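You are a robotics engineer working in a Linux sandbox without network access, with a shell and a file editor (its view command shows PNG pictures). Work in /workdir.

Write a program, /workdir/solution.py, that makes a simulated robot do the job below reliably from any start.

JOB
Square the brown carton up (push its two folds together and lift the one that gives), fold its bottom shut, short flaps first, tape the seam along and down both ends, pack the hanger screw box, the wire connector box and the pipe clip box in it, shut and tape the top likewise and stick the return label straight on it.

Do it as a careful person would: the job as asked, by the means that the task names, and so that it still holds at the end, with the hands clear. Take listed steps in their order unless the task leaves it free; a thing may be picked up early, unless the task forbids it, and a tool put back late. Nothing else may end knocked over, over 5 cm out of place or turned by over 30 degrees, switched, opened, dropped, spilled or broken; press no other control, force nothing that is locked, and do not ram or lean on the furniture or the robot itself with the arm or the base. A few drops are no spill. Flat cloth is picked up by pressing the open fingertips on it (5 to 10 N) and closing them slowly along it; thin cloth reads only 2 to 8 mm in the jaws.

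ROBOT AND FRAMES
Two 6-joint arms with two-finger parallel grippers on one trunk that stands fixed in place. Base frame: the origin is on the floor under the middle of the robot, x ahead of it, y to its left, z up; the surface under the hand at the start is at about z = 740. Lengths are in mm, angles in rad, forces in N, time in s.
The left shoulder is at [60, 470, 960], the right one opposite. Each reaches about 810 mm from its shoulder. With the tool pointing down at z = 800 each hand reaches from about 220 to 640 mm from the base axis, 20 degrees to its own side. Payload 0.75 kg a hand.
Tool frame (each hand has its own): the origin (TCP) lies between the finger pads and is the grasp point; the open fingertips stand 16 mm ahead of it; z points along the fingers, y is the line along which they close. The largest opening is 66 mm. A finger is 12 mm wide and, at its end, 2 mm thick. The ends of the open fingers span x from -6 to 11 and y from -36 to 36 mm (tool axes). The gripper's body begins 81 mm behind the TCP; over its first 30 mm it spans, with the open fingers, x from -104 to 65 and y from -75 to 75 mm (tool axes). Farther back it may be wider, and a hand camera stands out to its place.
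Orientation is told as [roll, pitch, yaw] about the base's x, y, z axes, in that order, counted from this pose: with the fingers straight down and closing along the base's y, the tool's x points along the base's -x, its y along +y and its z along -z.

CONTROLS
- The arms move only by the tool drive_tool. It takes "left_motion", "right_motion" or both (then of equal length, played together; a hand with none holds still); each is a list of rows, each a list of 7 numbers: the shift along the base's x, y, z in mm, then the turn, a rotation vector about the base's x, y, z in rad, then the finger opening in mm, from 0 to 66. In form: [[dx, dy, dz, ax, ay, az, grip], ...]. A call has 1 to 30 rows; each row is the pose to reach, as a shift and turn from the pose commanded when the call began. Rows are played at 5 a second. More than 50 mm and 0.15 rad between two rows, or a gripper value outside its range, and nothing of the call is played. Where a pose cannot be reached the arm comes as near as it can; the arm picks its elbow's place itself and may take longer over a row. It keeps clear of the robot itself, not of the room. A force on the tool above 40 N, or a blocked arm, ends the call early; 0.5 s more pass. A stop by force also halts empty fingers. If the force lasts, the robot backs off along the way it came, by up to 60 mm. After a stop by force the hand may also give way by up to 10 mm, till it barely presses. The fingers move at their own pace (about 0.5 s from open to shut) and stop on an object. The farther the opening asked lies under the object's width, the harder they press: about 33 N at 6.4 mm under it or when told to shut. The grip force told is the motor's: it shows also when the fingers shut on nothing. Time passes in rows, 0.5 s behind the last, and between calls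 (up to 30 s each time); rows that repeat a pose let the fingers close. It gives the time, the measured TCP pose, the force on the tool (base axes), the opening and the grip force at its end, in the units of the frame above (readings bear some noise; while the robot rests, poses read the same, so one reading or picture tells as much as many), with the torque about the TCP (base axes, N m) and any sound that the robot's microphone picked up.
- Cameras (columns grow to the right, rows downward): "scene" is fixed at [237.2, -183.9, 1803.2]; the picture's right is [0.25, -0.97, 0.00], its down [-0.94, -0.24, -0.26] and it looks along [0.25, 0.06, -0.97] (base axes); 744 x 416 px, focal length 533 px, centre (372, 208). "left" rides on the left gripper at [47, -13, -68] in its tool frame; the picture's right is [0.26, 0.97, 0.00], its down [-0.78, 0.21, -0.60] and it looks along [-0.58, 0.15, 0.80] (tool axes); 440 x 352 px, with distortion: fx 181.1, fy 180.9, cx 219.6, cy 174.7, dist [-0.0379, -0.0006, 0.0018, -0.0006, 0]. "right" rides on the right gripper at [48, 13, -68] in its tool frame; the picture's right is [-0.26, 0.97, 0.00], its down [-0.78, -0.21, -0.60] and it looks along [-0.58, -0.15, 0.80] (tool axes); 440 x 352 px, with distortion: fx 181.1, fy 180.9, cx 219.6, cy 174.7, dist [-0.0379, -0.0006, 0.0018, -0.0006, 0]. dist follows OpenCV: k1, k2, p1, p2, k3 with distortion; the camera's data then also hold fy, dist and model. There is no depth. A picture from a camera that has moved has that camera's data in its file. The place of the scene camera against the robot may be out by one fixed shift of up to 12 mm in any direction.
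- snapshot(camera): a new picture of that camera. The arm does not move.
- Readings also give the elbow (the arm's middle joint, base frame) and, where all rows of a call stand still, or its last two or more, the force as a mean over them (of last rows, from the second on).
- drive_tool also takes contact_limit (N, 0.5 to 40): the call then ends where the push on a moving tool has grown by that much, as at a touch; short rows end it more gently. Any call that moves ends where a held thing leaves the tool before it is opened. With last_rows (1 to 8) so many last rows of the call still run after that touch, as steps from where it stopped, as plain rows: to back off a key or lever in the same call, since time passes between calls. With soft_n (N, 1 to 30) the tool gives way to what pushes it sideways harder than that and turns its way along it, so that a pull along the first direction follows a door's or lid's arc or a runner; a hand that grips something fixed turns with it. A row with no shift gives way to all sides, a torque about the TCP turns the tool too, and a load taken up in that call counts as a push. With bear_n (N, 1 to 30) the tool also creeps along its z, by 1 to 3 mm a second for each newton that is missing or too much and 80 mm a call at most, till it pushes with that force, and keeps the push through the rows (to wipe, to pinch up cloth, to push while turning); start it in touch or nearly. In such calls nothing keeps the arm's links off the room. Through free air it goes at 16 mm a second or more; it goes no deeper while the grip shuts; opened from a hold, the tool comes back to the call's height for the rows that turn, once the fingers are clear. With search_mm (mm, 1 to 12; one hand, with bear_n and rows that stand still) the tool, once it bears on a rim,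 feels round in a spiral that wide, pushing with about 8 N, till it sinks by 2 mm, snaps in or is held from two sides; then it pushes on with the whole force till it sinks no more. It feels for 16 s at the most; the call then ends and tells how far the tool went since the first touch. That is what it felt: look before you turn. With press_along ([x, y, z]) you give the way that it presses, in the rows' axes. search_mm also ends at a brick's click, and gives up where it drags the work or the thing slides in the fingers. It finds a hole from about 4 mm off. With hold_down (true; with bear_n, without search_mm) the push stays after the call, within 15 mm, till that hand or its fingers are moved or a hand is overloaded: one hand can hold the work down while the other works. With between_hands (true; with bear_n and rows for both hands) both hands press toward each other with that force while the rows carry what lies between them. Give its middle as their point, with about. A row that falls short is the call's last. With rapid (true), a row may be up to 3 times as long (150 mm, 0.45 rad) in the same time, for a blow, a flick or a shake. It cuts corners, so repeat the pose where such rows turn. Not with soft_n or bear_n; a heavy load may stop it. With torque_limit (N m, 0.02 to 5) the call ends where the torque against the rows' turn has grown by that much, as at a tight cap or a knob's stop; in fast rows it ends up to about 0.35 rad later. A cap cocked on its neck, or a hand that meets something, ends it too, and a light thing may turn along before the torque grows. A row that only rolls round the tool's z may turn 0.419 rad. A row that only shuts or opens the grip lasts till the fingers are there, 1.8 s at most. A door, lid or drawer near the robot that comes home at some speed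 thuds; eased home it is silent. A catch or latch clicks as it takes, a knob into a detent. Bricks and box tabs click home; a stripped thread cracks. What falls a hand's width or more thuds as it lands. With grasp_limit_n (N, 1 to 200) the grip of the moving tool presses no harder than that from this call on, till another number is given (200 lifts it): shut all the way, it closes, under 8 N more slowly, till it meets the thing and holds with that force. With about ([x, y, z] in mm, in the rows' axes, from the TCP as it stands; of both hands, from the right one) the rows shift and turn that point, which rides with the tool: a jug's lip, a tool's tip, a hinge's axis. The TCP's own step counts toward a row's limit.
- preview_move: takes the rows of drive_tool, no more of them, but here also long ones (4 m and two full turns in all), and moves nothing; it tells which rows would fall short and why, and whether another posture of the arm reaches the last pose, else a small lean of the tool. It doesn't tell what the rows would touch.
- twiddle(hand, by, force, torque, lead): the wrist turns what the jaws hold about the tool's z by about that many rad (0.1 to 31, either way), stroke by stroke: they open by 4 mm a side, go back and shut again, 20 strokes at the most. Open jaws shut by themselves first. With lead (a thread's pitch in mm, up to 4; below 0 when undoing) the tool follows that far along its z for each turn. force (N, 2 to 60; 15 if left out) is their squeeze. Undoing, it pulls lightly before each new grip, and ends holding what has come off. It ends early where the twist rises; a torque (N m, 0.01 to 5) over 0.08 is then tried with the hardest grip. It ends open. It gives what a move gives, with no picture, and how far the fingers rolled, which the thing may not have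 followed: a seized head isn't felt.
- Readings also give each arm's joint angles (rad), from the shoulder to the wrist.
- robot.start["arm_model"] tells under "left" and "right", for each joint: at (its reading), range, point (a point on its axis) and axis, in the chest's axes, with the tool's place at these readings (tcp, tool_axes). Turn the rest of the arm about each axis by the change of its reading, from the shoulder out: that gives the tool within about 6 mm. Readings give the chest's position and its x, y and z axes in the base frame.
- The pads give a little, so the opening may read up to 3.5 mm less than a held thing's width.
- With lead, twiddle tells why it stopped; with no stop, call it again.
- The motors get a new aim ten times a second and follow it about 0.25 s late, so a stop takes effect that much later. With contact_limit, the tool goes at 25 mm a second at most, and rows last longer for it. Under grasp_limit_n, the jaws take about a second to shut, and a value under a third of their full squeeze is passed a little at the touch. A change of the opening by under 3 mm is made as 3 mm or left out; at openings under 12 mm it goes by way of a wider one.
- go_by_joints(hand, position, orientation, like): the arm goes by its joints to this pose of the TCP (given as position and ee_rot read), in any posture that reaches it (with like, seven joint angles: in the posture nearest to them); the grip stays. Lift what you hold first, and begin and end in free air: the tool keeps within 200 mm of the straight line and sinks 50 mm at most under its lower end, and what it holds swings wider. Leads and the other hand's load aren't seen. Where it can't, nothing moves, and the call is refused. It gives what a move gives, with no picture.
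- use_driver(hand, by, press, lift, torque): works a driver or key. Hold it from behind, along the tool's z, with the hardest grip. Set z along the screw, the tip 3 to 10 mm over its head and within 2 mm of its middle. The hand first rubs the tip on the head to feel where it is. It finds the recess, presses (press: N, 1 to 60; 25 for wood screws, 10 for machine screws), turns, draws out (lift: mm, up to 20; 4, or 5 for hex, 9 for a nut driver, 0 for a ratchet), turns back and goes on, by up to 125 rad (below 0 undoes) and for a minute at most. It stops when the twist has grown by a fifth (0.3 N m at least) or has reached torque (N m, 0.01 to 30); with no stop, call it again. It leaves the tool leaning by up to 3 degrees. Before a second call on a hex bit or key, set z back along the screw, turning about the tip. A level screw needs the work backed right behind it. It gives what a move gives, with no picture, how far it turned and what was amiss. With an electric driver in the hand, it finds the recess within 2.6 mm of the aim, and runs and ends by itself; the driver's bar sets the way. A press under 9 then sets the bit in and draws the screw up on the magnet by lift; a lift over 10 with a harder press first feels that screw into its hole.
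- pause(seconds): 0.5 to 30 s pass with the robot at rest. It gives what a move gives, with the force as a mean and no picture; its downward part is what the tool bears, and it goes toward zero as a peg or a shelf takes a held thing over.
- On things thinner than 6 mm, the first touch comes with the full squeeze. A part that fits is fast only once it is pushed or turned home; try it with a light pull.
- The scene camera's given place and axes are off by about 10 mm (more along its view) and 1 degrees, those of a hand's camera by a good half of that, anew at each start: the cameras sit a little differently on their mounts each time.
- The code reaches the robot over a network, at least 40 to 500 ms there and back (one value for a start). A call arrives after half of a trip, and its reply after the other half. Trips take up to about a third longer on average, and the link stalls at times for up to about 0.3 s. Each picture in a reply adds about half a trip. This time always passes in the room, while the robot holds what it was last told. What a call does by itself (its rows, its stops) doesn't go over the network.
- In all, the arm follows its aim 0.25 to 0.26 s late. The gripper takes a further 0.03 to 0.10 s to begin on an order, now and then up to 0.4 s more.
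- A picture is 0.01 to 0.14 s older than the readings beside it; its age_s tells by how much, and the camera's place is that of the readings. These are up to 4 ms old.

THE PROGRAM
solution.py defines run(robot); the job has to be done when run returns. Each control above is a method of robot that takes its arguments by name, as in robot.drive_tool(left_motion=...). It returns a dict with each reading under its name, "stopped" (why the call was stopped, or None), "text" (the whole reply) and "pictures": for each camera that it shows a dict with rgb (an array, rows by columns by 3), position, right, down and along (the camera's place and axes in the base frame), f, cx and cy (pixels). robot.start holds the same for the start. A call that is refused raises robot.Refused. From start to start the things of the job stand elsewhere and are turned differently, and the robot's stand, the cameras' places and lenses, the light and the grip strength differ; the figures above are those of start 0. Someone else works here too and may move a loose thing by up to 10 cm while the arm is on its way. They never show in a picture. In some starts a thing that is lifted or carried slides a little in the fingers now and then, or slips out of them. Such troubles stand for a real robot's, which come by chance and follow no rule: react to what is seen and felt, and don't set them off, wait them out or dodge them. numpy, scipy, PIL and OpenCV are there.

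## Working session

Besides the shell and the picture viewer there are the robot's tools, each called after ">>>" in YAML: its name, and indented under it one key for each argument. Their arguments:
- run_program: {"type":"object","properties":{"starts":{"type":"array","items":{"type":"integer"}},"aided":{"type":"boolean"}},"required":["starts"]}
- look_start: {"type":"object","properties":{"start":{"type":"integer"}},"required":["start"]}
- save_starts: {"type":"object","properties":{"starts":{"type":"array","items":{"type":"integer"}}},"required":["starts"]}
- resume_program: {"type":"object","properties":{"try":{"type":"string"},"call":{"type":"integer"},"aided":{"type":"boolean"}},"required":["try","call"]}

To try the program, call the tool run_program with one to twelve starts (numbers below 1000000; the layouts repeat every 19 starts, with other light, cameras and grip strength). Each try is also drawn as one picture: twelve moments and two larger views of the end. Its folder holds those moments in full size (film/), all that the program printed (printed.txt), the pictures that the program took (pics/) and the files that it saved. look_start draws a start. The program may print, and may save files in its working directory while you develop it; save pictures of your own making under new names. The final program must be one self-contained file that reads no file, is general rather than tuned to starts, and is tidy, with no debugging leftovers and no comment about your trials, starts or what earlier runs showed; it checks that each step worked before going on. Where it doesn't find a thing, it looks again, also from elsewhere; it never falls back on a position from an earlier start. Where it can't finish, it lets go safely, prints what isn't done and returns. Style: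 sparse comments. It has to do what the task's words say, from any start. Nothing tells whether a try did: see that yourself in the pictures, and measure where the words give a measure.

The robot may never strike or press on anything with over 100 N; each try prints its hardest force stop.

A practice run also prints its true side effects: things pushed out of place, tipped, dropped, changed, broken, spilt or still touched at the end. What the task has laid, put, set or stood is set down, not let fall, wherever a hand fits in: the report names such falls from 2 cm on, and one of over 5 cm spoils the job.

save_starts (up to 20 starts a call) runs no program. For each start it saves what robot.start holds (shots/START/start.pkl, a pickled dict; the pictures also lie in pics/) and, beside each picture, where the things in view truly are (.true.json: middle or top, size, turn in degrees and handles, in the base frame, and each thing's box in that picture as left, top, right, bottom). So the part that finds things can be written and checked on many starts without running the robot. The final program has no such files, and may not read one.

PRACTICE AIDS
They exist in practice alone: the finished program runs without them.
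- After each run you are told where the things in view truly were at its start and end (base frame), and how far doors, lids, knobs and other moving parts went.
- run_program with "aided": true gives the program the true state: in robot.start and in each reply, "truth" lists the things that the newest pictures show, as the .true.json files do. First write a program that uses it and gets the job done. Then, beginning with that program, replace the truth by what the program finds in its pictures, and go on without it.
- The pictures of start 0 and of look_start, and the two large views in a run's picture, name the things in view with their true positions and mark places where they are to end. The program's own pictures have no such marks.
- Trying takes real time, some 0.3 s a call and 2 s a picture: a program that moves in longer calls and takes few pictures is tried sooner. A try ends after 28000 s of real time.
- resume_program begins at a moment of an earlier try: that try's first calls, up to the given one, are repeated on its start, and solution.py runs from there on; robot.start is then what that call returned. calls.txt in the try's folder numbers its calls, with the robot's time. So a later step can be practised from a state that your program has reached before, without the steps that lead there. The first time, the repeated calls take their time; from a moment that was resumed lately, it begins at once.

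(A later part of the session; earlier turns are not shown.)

```bash
cd /workdir && wc -l src/*.py && cat cfg.py aided.py dev.py sm.sh && ls
```

```text
   299 src/a_base.py
   150 src/b_world.py
   529 src/c_core.py
   161 src/c_eyes.py
  1064 src/d_steps.py
     9 src/e_run.py
  2212 total
exec(open('/workdir/aided.py').read())
def main(s):
    whole(s,int(s.stepname[0]) if s.stepname[:1].isdigit() else 0)
class Aided(Job):
    """Own perception throughout; the truth, where there is one, is only logged."""
    watch=0
    def snap(s,c): return s.view(c)
    def has(s,n): return n in getattr(s,'seen',())
    def tstand(s):
        T={n:s.truth[n] for n in s.seen}; g=s.carton; cs=[]
        for n,t in T.items():
            if n.endswith('flap') and n.split()[0] in('front','back') and 'axis' in t and abs(t['axis'][2])<.2:
                pv=vec(*t['pivot']); az=wrap(azimuth(t['axis'])-90,180)+90; f=heading(az-90); cs.append((pv-np.sign((pv-g.c)@f)*87*f,az))
        if not cs: return None,{}
        k=Thing(level(np.mean([c for c,_ in cs],0),g.c[2]),np.mean([a for _,a in cs])); ang={}
        for n in FLAPS:
            m=f"{n} {'bottom' if g.c[2]>850 else 'top'} flap"
            if m in T:
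                d=k.local(vec(*T[m]['pivot'])); ang[('left' if d[0]>0 else 'right') if n in('left','right') else ('back' if d[1]>0 else 'front')]=T[m]['now']
        return k,ang
    def shear(s): T=s.truth; return [T[k]['now'] if k!='back wall' else 180-T[k]['now'] for k in ('left wall','right wall','back wall') if s.has(k)][:1]
    def see_standing(s,*free):
        g=s.carton
        try: super().see_standing(*free)
        finally:
            k=s.carton; t,ang=s.tstand()
            log('  standing',I(k.c),'%.0f'%k.az,'moved',I((k.c-g.c)[:2]),'err',I([*(k.c-t.c)[:2],k.az-t.az]) if t else '?',' '.join(f"{n[0]}{'*'*(n in free)}{s.flaps[n]:.0f}/{ang.get(n,np.nan):.0f}".replace('/nan','') for n in FLAPS),s.shear())
        return k
    def see_lying(s,wide=True):
        try: super().see_lying(wide)
        finally:
            k=s.carton; t=s.truth['inside'] if s.has('inside') else None
            log('  lying',I(k.c),'%.0f'%k.az,'ang %.0f'%s.wall_angle,s.shear(),'err',I([*(k.c-vec(*t['top'])-45*heading(t['yaw']+90))[:2],wrap(k.az-t['yaw']-180)]) if t else '?')
        return k
    def survey(s):
        super().survey(); log('  edges',I(s.edges),'carton',I(s.carton.c),'%.0f'%s.carton.az,'label',I(s.label.c),'%.0f'%s.label.az,'gun',I(s.gun.c),'%.0f'%s.gun.az,[I(b.c[:2]) for b in s.boxes.values()])
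    def tgun(s,hand):
        t=s.truth['red tape gun']; c=vec(*t['centre']); h=vec(*t['handles'][0]); a=unit(c-h); R=s.pose(hand)[1]
        w=unit(np.cross(a,-SIDE[hand]*R[:,1])); u=turn(w,-10.3)@a; return h,np.stack([u,np.cross(w,u),w],1)
    def gst(s,tag,hand):
        txt=''
        if s.watch and s.truth:
            s.snap('scene'); k=s.tstand()[0]
            if s.has('red tape gun'):
                k=s.tk=k or getattr(s,'tk',s.carton); o,A=s.tgun(hand); txt=f"true {I(k.local(o+A@ROLLER_AT)*(SIDE[hand],1,1))} slope {np.degrees(np.arctan2(-A[2,0],-SIDE[hand]*A[:,0]@k.e)):.0f} carton {I([*s.carton.local(k.c)[:2],k.az-s.carton.az])}"
        log('  ',str((tuple(round(x) for x in tag[0]),tag[1])),'est',I(s.roller(hand)),txt,'g%.0f'%s.opening(hand),*(('holder',I(s.carton.local(s.tip(HANDS[hand=='left']))),I(s.carton.axes@s.force(HANDS[hand=='left'])),'F',I(s.carton.axes@s.force(hand))) if s.watch else ()))
    def gpose(s,hand):
        if not(s.watch and s.truth): return
        s.snap('right')
        if s.has('red tape gun'):
            o,A=s.tgun(hand); R=s.pose(hand)[1]; log('   gun',hand,'true lean %.0f'%np.degrees(np.arctan2(A[:,0]@R[:,0],A[:,0]@R[:,2])),'off',I((o-s.tip(hand))@A),'held',I(s.held),'g%.0f'%s.opening(hand))
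    def lab(s,tag):
        if not(s.watch and s.truth): return
        s.snap('scene'); k=s.tstand()[0] or s.carton
        if s.has('return label'): t=s.truth['return label']; log('  ',tag,I(k.local(vec(*t['centre']))),'yaw',round(wrap(t['yaw']+90-k.az,180)),'tilt',t['tilt'],s.sounds); s.sounds.clear()
def whole(job,first=0,last=99):
    for i,(words,*step) in list(enumerate(job.steps()))[first:last]:
        job.mark(f'{i} {words}')
        if not job.persist(*step): log('GAVE UP'); job.give_up(); return
    log('ALL DONE')
"""Harness: logging, truth, saving and resuming. Not part of the final program."""
import sys, os, glob, pickle, json, time, traceback, types
import numpy as np
np.set_printoptions(precision=1, suppress=True, linewidth=220)
def source(): return '\n\n'.join(open(f).read() for f in sorted(glob.glob('/workdir/src/[a-z]_*.py')))
def load():
    m=types.ModuleType('sol'); sys.modules['sol']=m
    for f in sorted(glob.glob('/workdir/src/[a-z]_*.py')): exec(compile(open(f).read(),f,'exec'),m.__dict__)
    return m
def key(r): return '%.1f_%.0f_%.0f'%(r['clock'],r['left_position'][0],r['right_position'][0])
def run(robot):
    import cv2; cv2.setNumThreads(1)
    S=load(); cfg={}
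    exec(compile(open('/workdir/cfg.py').read(),'cfg','exec'),S.__dict__)
    logf=open('log.txt','a'); t0=time.time()
    def log(*a): print(*[np.round(x,1) if isinstance(x,(float,np.ndarray)) else x for x in a],file=logf,flush=True)
    S.log=log; S.print=log
    I=lambda v:'('+','.join('%.0f'%x for x in v)+')'
    S.I=I
    class Dev(S.Aided if hasattr(S,'Aided') else S.Job):
        n=0; npic=0; verbose=True
        def call(s,control,**a):
            before={h:s.pose(h) for h in S.HANDS}
            t1=time.time(); c1=s.read['clock']; r=super().call(control,**a); s.n+=1; print(control,len(a.get('left_motion',a.get('right_motion',[]))),'bear_n' in a,round(s.read['clock']-c1,2),round(time.time()-t1,2),file=open('times.txt','a'))
            if 'truth' in r and control=='snapshot':
                s.seen=[t['name'].replace('brown carton ','') for t in r['truth']]
                s.truth={**s.truth,**dict(zip(s.seen,r['truth']))}
            if control=='snapshot':
                s.npic+=1; c=a['camera']; who=[f.name for f in traceback.extract_stack() if f.filename.startswith('/workdir/src') or f.filename=='cfg']
                pic={k:v for k,v in r['pictures'][c].items() if k!='rgb'}
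                import cv2; os.makedirs('p',exist_ok=True); cv2.imwrite(f'p/{s.n:04d}_{c}.png',r['pictures'][c]['rgb'][...,::-1])
                v=S.View.of({**pic,'rgb':r['pictures'][c]['rgb']}); v=v if s.camera is None else v.moved(s.camera[:3],s.camera[3:]) if c=='scene' else v.carried(s.reading(c),s.pose(c),s.errors[c][6:])
                pickle.dump(dict(view=(v.eye,v.axes,v.focal,v.centre),carton=hasattr(s,'carton') and (s.carton.c,s.carton.az),flaps=dict(s.flaps),held=getattr(s,'held',None),pic=pic,truth=r.get('truth'),who=who,pose={h:s.pose(h) for h in S.HANDS},jaws=dict(s.jaws),step=s.stepname),open(f'p/{s.n:04d}_{c}.pkl','wb'))
            if control=='drive_tool':
                ex={k:v for k,v in r.items() if k not in ('clock','stopped','text','pictures','truth','chest position','chest axes') and not k.startswith(('left_','right_')) and 'joints allow' not in k and 'stop' not in k}
                txt=''
                for h in S.HANDS:
                    if h+'_motion' in a:
                        want=s.cmd[h][0]+np.array(a[h+'_motion'][-1][:3])
                        txt+=f" {h[0].upper()}{I(s.pose(h)[0])} lag{I(want-s.pose(h)[0])} F{I(s.force(h))} g{s.opening(h):.0f}"
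                opt=''.join(f' {k[:4]}{v}' for k,v in a.items() if k in('bear_n','contact_limit'))
                bad=(' !!'+r['stopped'][:70] if r['stopped'] else '')+(' '+str(ex)[:150] if ex else '')
                print(f'#{s.n}{txt}{opt}{bad}',file=logf,flush=True)
            return r
    if robot.start['clock']>0:
        want=[float(x) for x in key(robot.start).split('_')]
        fs=sorted([f for f in glob.glob('/workdir/runs/*/st_*.pkl') if np.allclose([float(x) for x in f[:-4].split('_')[-3:]],want,atol=np.array([1.5,12,12]))],key=os.path.getmtime)
        if not fs: raise SystemExit('no state '+key(robot.start))
        job=Dev.__new__(Dev); job.__dict__.update(pickle.load(open(fs[-1],'rb'))); job.robot=robot; job.read=robot.start; job.__dict__.setdefault('unsure',set(S.HANDS))
    else:
        job=Dev(robot); job.truth={t['name'].replace('brown carton ',''):t for t in robot.start.get('truth',[])}; job.seen=list(job.truth); job.stepname=''
    def mark(name):
        job.stepname=name
        pickle.dump({k:v for k,v in job.__dict__.items() if k not in('robot','mark','play')},open(f'st_{job.n}_{key(job.read)}.pkl','wb'))
        log(f'== {name} @call {job.n} pics {job.npic} clock {job.read["clock"]:.0f} real {time.time()-t0:.0f} cpu {time.process_time():.0f}')
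    job.mark=mark
    try: S.main(job)
    except Exception: log(traceback.format_exc()[-900:])
    mark('end')
#!/bin/bash
# sm.sh N: step summary of all starts of a run
for r in $(ls -d /workdir/runs/$1_start* | sort -V); do echo -n "${r##*/}: "; grep '^== [0-9e]\|Trouble\|GAVE\|ALL DONE\|^Some\|^The ' $r/log.txt | sed -E 's/^== ([0-9]|end) .*@call ([0-9]+).*/[\1@\2]/; s/Trouble: //' | tr '\n' ' ' | cut -c1-${2:-600}; echo; done
__pycache__
aid.py
aided.py
build.py
cfg.py
cfg_pre.py
dev.py
ed.py
last.sh
lg.sh
lgs.sh
lib.py
lk.py
maps.py
mont.py
old
pics
rng.sh
runs
shots
sm.sh
solution.py
src
src_bak_0700
src_bak_1530
src_bak_1800
start0
t1.py
t2.py
t3.py
t4.py
tape.sh
tbox.py
tbp.py
tcal.py
tcal2.py
tcal3.py
tdepth.py
tdraw.py
tf.py
tfin.py
tfit.py
tflap.py
tgun.py
tl.py
tlay.py
tls.py
tmarg.py
tplan.py
tsmall.py
tsq.py
tt.py
twall.py
twhere.py
v
```

```bash
cd /workdir && sed -n 1,520p src/d_steps.py
```

```text
# ---------------------------------------------------------------- the job

LEAN, LEVER = {'left': 11, 'right': 25}, {'left': 199, 'right': 241}
GRIP_DEPTH = 6
PACKING = {'wire connector box': dict(e=-55, slide=0, on=0, tilt=13, ahead=-22),
           'pipe clip box': dict(e=8, slide=34, on=0, tilt=8, ahead=0),
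           'hanger screw box': dict(e=-45, slide=0, on=40, tilt=13, ahead=-13)}


class Job(Eyes):
    def __init__(self, robot):
        super().__init__(robot)
        self.load, self.gun_place, self.gun_lost = {}, None, False
        self.label_hold, self.label_laid = None, False
        self.tolerated = self.tapings = 0

    def withdraw(self, **ways):
        """Take hands off the work and out of the picture."""
        self.sync(*ways)
        self.go({h: within_reach(h, self.cmd[h][0] + by, self.cmd[h][1]) for h, by in ways.items()}, step=25)
        self.home(*ways)

    def persist(self, step, *args):
        """Every step begins with a look, so after a mishap the hands let go and it is done again."""
        for attempt in range(6):
            try:
                if attempt:
                    self.release()
                step(*args)
                return True
            except Exception as trouble:
                print(f'Trouble: {trouble}.')
                log('' if isinstance(trouble, Failed) else __import__('traceback').format_exc()[-700:])
        return False

    def give_up(self):
        """Let go of everything; what cannot be put back in its place is set down where it is."""
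        if not self.persist(self.release):
            for hand in self.load:
                self.press(hand, 8, tries=8)
                self.grip(hand, 66)
                self.shift(hand, 100 * Z)

    def holds(self, hand):
        return self.jaws[hand] == 0 and self.opening(hand) > 12

    def check_load(self):
        for hand, thing in self.load.items():
            if not self.holds(hand):
                raise Failed(f'the {thing} slipped from the fingers')

    def release(self):
        """Take the hands off the work, and set down what they carry."""
        self.sync(*HANDS)
        self.load = {h: thing for h, thing in self.load.items() if self.holds(h)}
        empty = [h for h in HANDS if h not in self.load]
        for h in empty:
            if self.jaws[h] + 1.5 < self.opening(h):
                self.grip(h, min(66, self.opening(h) + 25))
        for h in self.load:
            self.lift(h, 130)
        if empty:
            self.withdraw(**{h: max(0, 1010 - self.tip(h)[2]) * Z - 25 * level(self.pose(h)[1][:, 2], 0) for h in empty})
        for h, thing in list(self.load.items()):
            if thing in BOXES:
                self.put_box(h, thing, self.free_spot(thing, lambda box: self.parking(box) + norm(box.c - SHOULDER[h]) * (h == 'right')))
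            else:
                self.put_gun_back()
            self.home(h)

    def obstacles(self, *but):
        return [self.feeder, *gun_parts(self.gun)] + [box for name, box in self.boxes.items() if name not in but]

    # ---- boxes

    def box_grasp(self, hand, name, packing=False, box=None):
        """The most upright reachable grasp across a box that keeps clear of the other things, or the one for packing."""
        box, others, best = box or self.boxes[name], self.obstacles(name), None
        tilts, leans, ahead = (0, 10, -10, 20, -20, 30, -30, 38, -38), (0, 6, -6, 12, -12), 0
        if packing:
            tilts, leans, ahead = [PACKING[name]['tilt']], [0], PACKING[name]['ahead']
        if packing or self.carton.c[2] == ON_BOTTOM:
            k = self.places['top']
            others.append(Thing(k.at(0, 15), k.az, (LENGTH + 8 + packing, WIDTH + 38 + packing, 190)))
        for half, tilt, lean in itertools.product((0, 180), tilts, leans):
            p = level(box.c + ahead * heading(box.az + half), TABLE + box.size[2] - GRIP_DEPTH)
            R = aim(box.az + half, tilt) @ turn(X, lean)
            if reaches(hand, p, R) and reaches(hand, p + 70 * Z, R):
                gap = hand_gap(p, R, others)
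                cost = (abs(tilt) + 3 * abs(lean) + 4 * abs(joints(hand, p, R)[5]) + 8 * max(0, 4 - gap)
                        + max(0, stretch(hand, p, R) - 560))
                if (best is None or cost < best[0]) and gap > (0 if packing else -2):
                    best = cost, (p, R)

    def pick_box(self, hand, name, packing=0):
        """Lift a box; gives the height of the tool over its underside, or None if this hand cannot take it."""
        for _ in range(5):
            self.jaws[hand] = 66
            grasp = self.box_grasp(hand, name, packing)
            if grasp is None:
                return None
            p, R = grasp
            self.travel({hand: [within_reach(hand, p + 170 * Z, R, 575), (p - 72 * R[:, 2], R)]})
            if not self.see_box(hand, name):
                continue
            grasp = self.box_grasp(hand, name, packing)
            if grasp is None or norm(grasp[0] - p) > 25 or norm(rotvec(grasp[1] @ R.T)) > .5:
                self.shift(hand, 100 * Z)
                continue
            p, R = grasp
            self.go({hand: (p + 28 * Z + self.cmd[hand][0] - self.pose(hand)[0], R)}, step=20)
            self.settle({hand: (p + 28 * Z, R)}, 1.5)
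            if self.shift(hand, -28 * Z, step=10, contact_limit=18):
                self.settle({hand: (p, R)}, 4, 1)
                self.grip(hand, 0, 20, 5)
                height = self.pose(hand)[0][2] - TABLE
                if self.opening(hand) > BOXES[name][1] - 9 and self.lift(hand, 80) and self.holds(hand):
                    self.load[hand] = name
                    return height
                if self.holds(hand):
                    self.go({hand: (p, R)}, step=10)
                self.grip(hand, 66)
            self.lift(hand, 100)
        raise Failed(f'the {name} could not be picked up')

    def put_box(self, hand, name, place):
        size = BOXES[name]
        R = self.cmd[hand][1]
        turns = [turn(Z, wrap(place.az - self.boxes[name].az + half)) @ R for half in (0, 180)]
        p = level(place.c, TABLE + size[2] - GRIP_DEPTH)
        R = min(turns, key=lambda R: 9 * (not reaches(hand, p, R)) + abs(joints(hand, p, R)[5]) + max(0, stretch(hand, p, R) - 555) / 10)
        self.travel({hand: [within_reach(hand, level(self.cmd[hand][0], TABLE + 190), self.cmd[hand][1], 525),
                            within_reach(hand, p + 150 * Z, R, 570)]})
        self.go({hand: [within_reach(hand, p + up * Z, R, 590) for up in (90, 20)]}, step=25)
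        self.settle({hand: (p + 14 * Z, R)}, 4, 1)
        self.shift(hand, (p[2] - 2 - self.pose(hand)[0][2]) * Z, step=7)
        self.check_load()
        self.grip(hand, 66)
        del self.load[hand]
        self.shift(hand, 60 * Z)
        self.lift(hand, 60)
        self.boxes[name] = Thing(level(place.c, TABLE), place.az, size)

    def free_spot(self, name, cost, awkward=lambda box: 0):
        """The cheapest place for a box with room for the fingers round it."""
        edge, left_edge = self.edges
        spots = [Thing((x, y, TABLE), az, BOXES[name]) for x in np.arange(max(edge, 230) + 40, 640, 15)
                 for y in np.arange(left_edge - 42, -150, -15) for az in (0, 90)]
        best = None
        for score, box in sorted(((cost(box), box) for box in spots), key=lambda pair: pair[0]):
            if best and score > best[0]:
                break
            rim = box.outline()
            if rim[:, 0].min() > edge + 12 and rim[:, 1].max() < left_edge - 12:
                fingers = np.array([box.at(e, f) for e in (-25, 25) for f in (-48, 48)])
                score += 4 * max(0, 20 - min(t.distance(np.r_[rim, fingers]).min() for t in self.obstacles(name))) ** 2
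                if best is None or score < best[0]:
                    score += awkward(box)
                if best is None or score < best[0]:
                    best = score, box
        return best[1]

    def work_gap(self, box):
        points = outlines([box])
        return min(zone_gaps(k.c[None], k.az, STAGES[stage]['free'], points)[0] for stage, k in self.places.items())

    def parking(self, box):
        lane = zone_gaps(self.places['top'].c[None], self.places['top'].az, [(0, 330, -70, 70, 0)], outlines([box]))[0]
        far = max(0, norm(box.c[:2] - SHOULDER['left'][:2]) - 550)
        return max(0, 45 - self.work_gap(box)) ** 2 + .3 * norm(box.c[:2] - (470, 330)) + .2 * box.az + np.clip(20 - lane, 0, 60) + 2 * far

    def footprint(self):
        k = self.carton
        return Thing(k.at(-83), k.az, (408, 274, 9)) if k.c[2] < ON_BOTTOM else Thing(k.c, k.az, (LENGTH + 8, WIDTH + 8, 190))

    def shove(self, name):
        """Drag a hemmed-in box by its top to where the fingers fit round it."""
        box, others = self.boxes[name], self.obstacles(name) + [self.footprint()]
        least = min(8, min(t.distance(box.outline()).min() for t in others) - 1)
        ways = sorted(itertools.product(range(30, 160, 20), range(0, 360, 15)), key=lambda way: way[0] * (1 + abs(sin(way[1]))))
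        for (distance, az), hand in itertools.product(ways, HANDS):
            way = distance * heading(box.az + az)
            places = [Thing(box.c + t * way, box.az, box.size) for t in (.3, .6, .8, 1)]
            rim = np.concatenate([place.outline() for place in places])
            if min(t.distance(rim).min() for t in others) < least or not self.on_table(places[-1].c - (60, -70, 0)):
                continue
            poses = [tip_at(box.at(z=box.size[2]), aim(box.az + side, tilt)) for tilt in (0, 15, 30, -15) for side in (90, -90)]
            poses = [(p, R) for p, R in poses if all(reaches(hand, q, R, 580) and hand_gap(q, R, others) > 3 for q in (p, p + way))]
            if poses and all(self.box_grasp(hand, name, box=place) for place in places[2:]):
                break
        else:
            raise Failed(f'the {name} is hemmed in')
        p, R = poses[0]
        self.jaws[hand] = 44
        self.travel({hand: (p + 130 * Z, R)})
        self.land(hand, p + 12 * Z, R)
        self.press(hand, 4)
        for _ in range(2):
            self.shift(hand, level(p + way - self.pose(hand)[0], 0), step=12, bear_n=6, press_along=[0, 0, -1])
        self.withdraw(**{hand: 110 * Z})
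        self.see_boxes(name)

    def park(self, name):
        """Stand a box where the left hand can pack it from, to the left of all work on the carton."""
        def handover(box):
            return max(norm(box.c[:2] - SHOULDER[h][:2]) for h in HANDS) + .2 * (90 - box.az) + 9 * max(0, gap - carton.distance(box.outline()).min())

        def awkward(box):
            grasp = self.box_grasp('left', name, 50, box)
            return .5 * max(0, stretch('left', *grasp) - 560) ** 2 if grasp else 600

        carton = self.footprint()
        gap = 20 + carton.size[2] / 2.5
        if not any(self.box_grasp(h, name) for h in HANDS):
            self.shove(name)
        if not self.pick_box('left', name):
            self.home('left')
            if not self.pick_box('right', name):
                raise Failed(f'the {name} is out of reach')
            self.put_box('right', name, self.free_spot(name, handover))
            self.home('right')
            if not self.pick_box('left', name):
                raise Failed(f'the {name} is out of reach')
        self.put_box('left', name, self.free_spot(name, self.parking, awkward))

    def make_room(self):
        """Where the tape gun cramps the flat carton, it is slid aside until it is needed."""
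        aside = Thing(self.gun.c - 90 * Y, self.gun.az, GUN)
        now, then = (plan_place(STAGES['square'], [self.feeder, *gun_parts(gun)], self.edges, self.carton)[0] for gun in (self.gun, aside))
        log('room', now, then)
        if now > then + 350 and not self.gun_place:
            self.gun_place = self.gun
            self.slide_gun(aside)
            self.home('right')

    def clear_table(self):
        self.survey()
        self.make_room()
        self.places = {stage: plan_place(STAGES[stage], self.obstacles(*BOXES), self.edges, self.carton)[1] for stage in STAGES}
        for name in sorted(BOXES, key=lambda name: -self.boxes[name].c[1]):
            if self.work_gap(self.boxes[name]) < 30 or not self.box_grasp('left', name, 40):
                self.park(name)
        self.home('left')

    # ---- squaring

    def drag_flat(self, k, goal, e):
        """Slide the flat carton with the right fingertips at e along it."""
        az = azimuth((k.at(e) + goal.at(e)) / 2 - SHOULDER['right']) + (k.az - goal.az) / 2
        p, R = tip_at(level(k.at(e, 5), TABLE + 8 + WIDTH * sin(self.wall_angle)), aim(az, 12))
        self.jaws['right'] = 66
        self.travel({'right': [(p + 130 * Z, R), (p + 15 * Z, R)]})
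        self.expect_lying(k, 25)
        self.press('right', 5)
        for _ in range(3):
            k, tip, (p, R) = self.carton, self.tip('right'), self.cmd['right']
            way, swing = level(goal.at(*k.local(tip)) - tip, 0), goal.az - k.az
            if norm(way) < 6 and abs(swing) < 3:
                break
            bend = X * way[0] if way[0] < 0 else Y * way[1]
            self.go({'right': [within_reach('right', p + bend, turn(Z, swing / 2) @ R), within_reach('right', p + way, turn(Z, swing) @ R)]},
                    step=18, swing=.06, bear_n=10, press_along=[0, 0, -1])
            self.carton = Thing(level(goal.c + self.tip('right') - tip - way, k.c[2]), goal.az)
            self.see_lying(False)
        log('DRAG', e, I(goal.c), goal.az)
        self.withdraw(right=120 * Z)

    def better_place(self, k, gain):
        """Where the flat carton is easier to open by that much, and the spot to drag it by; drawn aside by one end, it turns about the other."""
        scene = STAGES['square'], self.obstacles(), self.edges, k

        def cost(place):
            return place_costs(*scene, level(place.c, 0)[None], place.az)[0]

        def room(place):
            return zone_gaps(place.c[None], place.az, [(-287, 121, -137, 137, 0)], outlines(self.obstacles()))[0]

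        least, goal = plan_place(*scene, turns=k.az + vec(-4, 0, 4))
        plans = [(cost(k), None), (1.2 * least + gain, (goal, -10))]
        least, goal = plan_place(*scene)
        for e, pivot in (95, -196), (-196, 95):
            place = Thing(k.at(pivot) - pivot * heading(goal.az), goal.az)
            if room(place) > min(8, room(k)) and max(self.edges[0] + 40, ROBOT_FRONT + 130) < place.at(e)[0] < FAR_LIMIT - 130:
                plans.append((1.3 * least + 2 * gain + cost(place) / 1e4, (place, e)))
        log('flat', [round(c) for c, _ in plans])
        return min(plans, key=lambda plan: plan[0])[1]

    def stops(self, k):
        """Poses of the left fingertips against the left fold, and higher up, where the wall can lean over them."""
        def poses(skew, roll):
            return [tip_at(level(k.at(LENGTH / 2 + 19), TABLE + up), aim(k.az + 180 + skew, tilt, roll))
                    for up, tilt in ((0, 45), (45, 66), (150, 45))]

        def awkward(way):
            rolls = [joints('left', *pose)[5] for pose in poses(*way)]
            cost = abs(way[0]) + 200 * (np.ptp(rolls) > 3.2) + 200 * max(0, max(np.abs(rolls)) - 2.6)
            return cost + sum(max(0, 25 - hand_gap(*pose, self.obstacles() + [PLATFORM])) + max(0, stretch('left', *pose) - 570)
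                              + 200 * (not reaches('left', *pose, 606)) for pose in poses(*way))

        return poses(*min(itertools.product((0, 12, 24, -12), (-90, 90)), key=awkward))[:2]

    def expect_lying(self, k, tolerance):
        if norm(self.see_lying(False).c - k.c) > tolerance:
            raise Failed('the carton was moved')

    def lift_fold(self, k, angle, stop):
        """Push the folds together and lift the right one until the walls stand upright."""
        flat = angle < 20
        self.jaws.update(left=0, right=66)
        hinge = level(k.at(-LENGTH / 2 + 15 * (not flat)), TABLE + 4)
        goals = {'left': stop,
                 'right': tip_at(level(k.at(-LENGTH / 2 - WIDTH - 22), TABLE), aim(k.az, 42)) if flat
                 else self.on_wall(hinge - 15 * k.e, angle, WIDTH + 15)}
        self.travel({h: [(p + 150 * Z, R), (p + 30 * Z, R)] for h, (p, R) in goals.items()})
        self.settle({h: (p + 15 * Z, R) for h, (p, R) in goals.items()}, 4)
        self.expect_lying(k, 12)
        self.press('left', 6)
        if flat:
            self.press('right', 3)
            start = self.pose('right')
            self.shift('right', 60 * k.e + 5 * Z, step=6, bear_n=1, press_along=[0, 0, -1])
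            self.press('right', 10, k.e, tries=7)
            for _ in range(3):
                self.shift('right', 20 * Z, step=10, bear_n=10, press_along=list(k.e))
            tip = self.tip('right')
            angle = np.degrees(np.arcsin(np.clip((tip[2] - TABLE - 4) / (WIDTH + 6), 0, 1)))
            hinge = level(tip + (WIDTH + 6) * cos(angle) * k.e, TABLE + 4)
        else:
            start = self.pose('right')
            self.press('right', 5, cos(angle) * k.e - sin(angle) * Z)
        for a in np.linspace(angle, 92, 6)[1:]:
            radius = norm(k.local(self.tip('right'))[::2] - k.local(hinge)[::2])
            if not 135 < radius < 192:
                self.go({'right': start}, step=12)
                raise Failed('the fold did not give')
            self.go({'right': self.on_wall(hinge, a, np.clip(radius, 155, 180))}, step=12, bear_n=7,
                    press_along=list(cos(a) * k.e - sin(a) * Z))

    def on_wall(self, hinge, angle, radius):
        k = self.carton
        return tip_at(hinge + radius * (sin(angle) * Z - cos(angle) * k.e), aim(k.az, np.interp(angle, (20, 90), (42, 20))))

    def overbend(self, R):
        """Lean the walls far past upright, as the creases spring back: the right fingertips push on until they slide onto the top."""
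        k, lag = self.carton, level(self.cmd['left'][0] - self.pose('left')[0], 0)
        self.wall_angle = 90
        self.go({'left': tip_at(self.tip('left') + lag + 52 * Z, R)}, step=10)
        for gap, height in (222, 166), (194, 159), (160, 159):
            ahead = (self.tip('left') - self.tip('right')) @ k.e - gap
            self.shift('right', np.clip(ahead, 0, 45) * k.e + (TABLE + height - self.tip('right')[2]) * Z, step=7)
            log('    ', k.local(self.tip('right')), k.local(self.tip('left')))
        self.press('right', 8, tries=1, hold_down=True)
        self.withdraw(left=100 * k.e + 110 * Z)
        self.sync('right')
        last = 180 - np.degrees(np.arcsin(np.clip((self.tip('right')[2] - TABLE - 8) / WIDTH, .7, 1)))
        for a, force in ((last + 134) / 2, 13), (134, 10), (118, 3), (102, 1):
            way = (WIDTH + 5) * ((sin(a) - sin(last)) * Z - (cos(a) - cos(last)) * k.e)
            self.shift('right', way * (1 if a > last else (.5, .5, 1)), step=10, bear_n=force, press_along=[0, 0, -1])
            log('    ', last, a, k.local(self.tip('right')))
            if a == 134:
                self.press('right', 12, tries=1)
                self.wait(1)
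            last = a
        self.withdraw(right=100 * Z - 25 * k.e)

    def square(self):
        for attempt in range(8):
            k = self.see_lying()
            if self.wall_angle > 74:
                return
            move = attempt < 5 and self.better_place(k, 80 * (1 + attempt) if self.wall_angle < 20 else 2000)
            if move:
                self.drag_flat(k, *move)
            else:
                low, high = self.stops(k)
                self.lift_fold(k, self.wall_angle, low)
                self.overbend(high[1])
        raise Failed('the carton would not square up')

    # ---- carrying

    def lifting_spot(self, k):
        """Stretched out, the left arm cannot lift the lying carton: the place to slide it to first."""
        centres = np.array([k.c + d * heading(a) for d in range(0, 140, 10) for a in range(60, 150, 10)])
        zones, points = [(-126, 126, -139, 139, 0), (0, 330, -85, 85, 45)], outlines(self.obstacles())
        gap = np.min([zone_gaps(k.c + t * (centres - k.c), k.az, zones, points) for t in (.5, 1)], 0)
        reach = np.linalg.norm((centres + LENGTH / 2 * k.e - SHOULDER['left'])[:, :2], axis=1)
        cost = (np.maximum(0, reach - 640) + 3 * np.maximum(0, 14 - gap) + .1 * np.linalg.norm(centres - k.c, axis=1)
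                + 2 * np.maximum(0, max(ROBOT_FRONT + 135, self.edges[0] + 30) - centres[:, 0]))
        log('lifting', I(k.c), I(centres[cost.argmin()]), reach[cost.argmin()], gap[cost.argmin()])
        return centres[cost.argmin()]

    def carry(self, hold, goal, roll, place):
        """Take the carton between the fingertips at hold, roll it about its length and stand it at place."""
        top = max(hold.c[2], goal.c[2]) + 95
        spot = self.lifting_spot(hold) if roll == 90 else hold.c
        middle = level((spot + goal.c) / 2 - 15 * X, top)
        over = [(level(spot, top), hold.az, 0)]
        over += [(middle, (hold.az + goal.az) / 2, t) for t in np.linspace(0, 1, 2 + int(roll // 45))]
        down = [(level(goal.c, top), goal.az, 1), (goal.c + 32 * Z, goal.az, 1), (goal.c + 18 * Z, goal.az, 1)]

        def grasp(h, style, c, az, t, gap=0):
            twist, steep = style
            tilt = np.interp(c[2] if roll else hold.c[2], (811, 823, 845), (72, 76, 90))
            if steep and (t or roll != 90):
                tilt = min(tilt, np.interp(c[2] if roll else 0, (top - 70, top), (58, 90)))
            R = aim(az + 90 + 90 * SIDE[h], tilt, twist - SIDE[h] * roll * t)
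            return tip_at(c + SIDE[h] * (LENGTH / 2 + CARD + gap) * heading(az), R)

        def strain(h, style):
            poses = [grasp(h, style, *s) for s in [(hold.c, hold.az, 0)] + over * (roll > 0) + [(goal.c, goal.az, 1)]]
            q = np.array([joints(h, *pose)[5] for pose in poses])
            poses += [grasp(h, style, k.c, k.az, t, gap) for t, k in enumerate((hold, goal)) for gap in (30, 60)]
            gap = min(hand_gap(*pose, self.obstacles() + [TOP]) for pose in poses)
            near = min(hand_gap(*pose, self.obstacles()) for pose in poses)
            return abs(q).max() + abs(np.diff(q)).max() + .1 * max(0, 35 - gap) + .3 * max(0, 20 - near) + 3 * style[1]

        def span():
            return norm(self.tip('left') - self.tip('right'))

        def squeeze(ways, force=10, **options):
            done = self.go(ways, bear_n=force, between_hands=True, **options)
            if span() < LENGTH - 25:
                raise Failed('the carton slipped from the hands')
            return done

        def follow(stations, step):
            for _ in range(3):
                ways = {h: [grasp(h, base[h], *station) for station in stations] for h in HANDS}
                if squeeze(ways, step=step):
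                    return
                stations = stations[np.argmin([row_count(self.cmd['left'], pose, 5, .03) for pose in ways['left']]):]

        # Until it is taped the carton shears between two points, so open fingers lie along its walls; they also steer it best.
        loose = roll < 180
        twists = [a for a in range(0, 360, 15) if not loose or abs(sin(a - roll)) < .55] if roll else [0]
        base = {h: min(itertools.product(twists, (False, True)), key=lambda style: strain(h, style)) for h in HANDS}
        log('base', base)
        self.jaws.update(left=60 * loose, right=60 * loose)
        first = {h: grasp(h, base[h], hold.c - 5 * Z * (not loose), hold.az, 0, 24 + 6 * loose) for h in HANDS}
        self.travel({h: [grasp(h, base[h], hold.c + 150 * Z, hold.az, 0, 60), grasp(h, base[h], hold.c + 30 * Z, hold.az, 0, 35)]
                     for h in HANDS})
        self.go(first, step=15)
        self.settle(first, 5)
        self.go({h: (self.cmd[h][0] - SIDE[h] * 20 * hold.e, self.cmd[h][1]) for h in HANDS}, step=6)
        for _ in range(4):
            before = span()
            squeeze(dict(self.cmd), rest=7)
            if before - span() < 2:
                break
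        log('span', span(), [hold.local(self.tip(h)) for h in HANDS])
        for h in HANDS:
            self.cmd[h] = grasp(h, base[h], hold.c, hold.az, 0)[0], self.cmd[h][1]
        if roll:
            follow([(spot + 10 * Z, hold.az, 0), (spot + 25 * Z, hold.az, 0)], 6)
            follow(over, 18)
            self.flaps = dict.fromkeys(FLAPS, 0)
        self.carton = place
        follow(down if roll else [(goal.c + 8 * Z, goal.az, 1)], 18 if roll else 12)
        along = -np.mean([goal.local(self.tip(h))[0] for h in HANDS])
        drop = np.mean([self.tip(h)[2] for h in HANDS]) - goal.c[2] + 6
        squeeze({h: [(self.cmd[h][0] + along * goal.e - t * drop * Z, self.cmd[h][1]) for t in (.3, 1)] for h in HANDS}, 8, step=6)
        for _ in range(2):
            k = self.see_standing()
            if norm(k.c - place.c) < 10 and abs(k.az - place.az) < 4:
                break
            squeeze({h: (self.cmd[h][0] + place.at(SIDE[h] * LENGTH / 2) - k.at(SIDE[h] * LENGTH / 2), self.cmd[h][1])
                     for h in HANDS}, 8, step=5)
        squeeze(dict(self.cmd), 3, rest=3)
        # The lag of each arm is let out first, or the hand that leaves last would push the carton on.
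        rest = {h: (level(self.pose(h)[0], self.cmd[h][0][2]), self.cmd[h][1]) for h in HANDS}
        self.go({h: [(p, R), (p + SIDE[h] * 50 * goal.e, R)] for h, (p, R) in rest.items()}, step=10)
        self.withdraw(**{h: SIDE[h] * 20 * goal.e + 160 * Z for h in HANDS})

    def place_for(self, height):
        place = plan_place(STAGES['bottom' if height == ON_FLAPS else 'top'], self.obstacles(), self.edges, self.carton)[1]
        return Thing(level(place.c, height), place.az)

    def stand_up(self):
        if self.carton.c[2] != ON_FLAPS:
            self.square()
            k, place = self.carton, self.place_for(ON_FLAPS)
            self.carry(Thing(k.at(-103 / np.tan(np.radians(self.wall_angle)), 0, 103), k.az), Thing(place.at(0, 18), place.az), 90, place)
        self.see_standing()

    def turn_over(self):
        if self.carton.c[2] != ON_BOTTOM:
            k, place = self.see_standing(), self.place_for(ON_BOTTOM)
            self.carry(Thing(k.at(z=-18), k.az), Thing(place.at(z=18), place.az), 180, place)
        self.see_standing()

    def slide(self, place):
        k, up = self.carton, 30 * (self.carton.c[2] == ON_BOTTOM)
        place = Thing(level(place.c, k.c[2]), place.az)
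        self.carry(Thing(k.at(z=up), k.az), Thing(place.at(z=up), place.az), 0, place)
        log('SLIDE from', I(k.c), round(k.az), 'to', I(place.c), place.az)
        return self.see_standing()

    def line_up(self, *free):
        """Look at the standing carton and slide it back if it has left its place."""
        def excess(k):
            scene = STAGES['bottom' if k.c[2] == ON_FLAPS else 'top'], self.obstacles(), self.edges, k
            return place_costs(*scene, level(k.c, 0)[None], k.az)[0] - plan_place(*scene)[0] + (k.az - place.az) ** 2

        k = self.see_standing(*free)
        place = self.place_for(k.c[2])
        log('excess', excess(k), I(place.c), place.az)
        if excess(k) > self.tolerated + 250:
            k = self.slide(place)
            self.tolerated = min(excess(k), 300)
        return k

    # ---- flaps

    def fold_short(self):
        """Fold both short flaps far in, as they spring back; one that lands on the boxes stays under the right hand."""
        k, angles = self.carton, dict(self.flaps)
        packed = k.c[2] == ON_BOTTOM
        self.jaws.update(left=56, right=26 if packed else 56)
```

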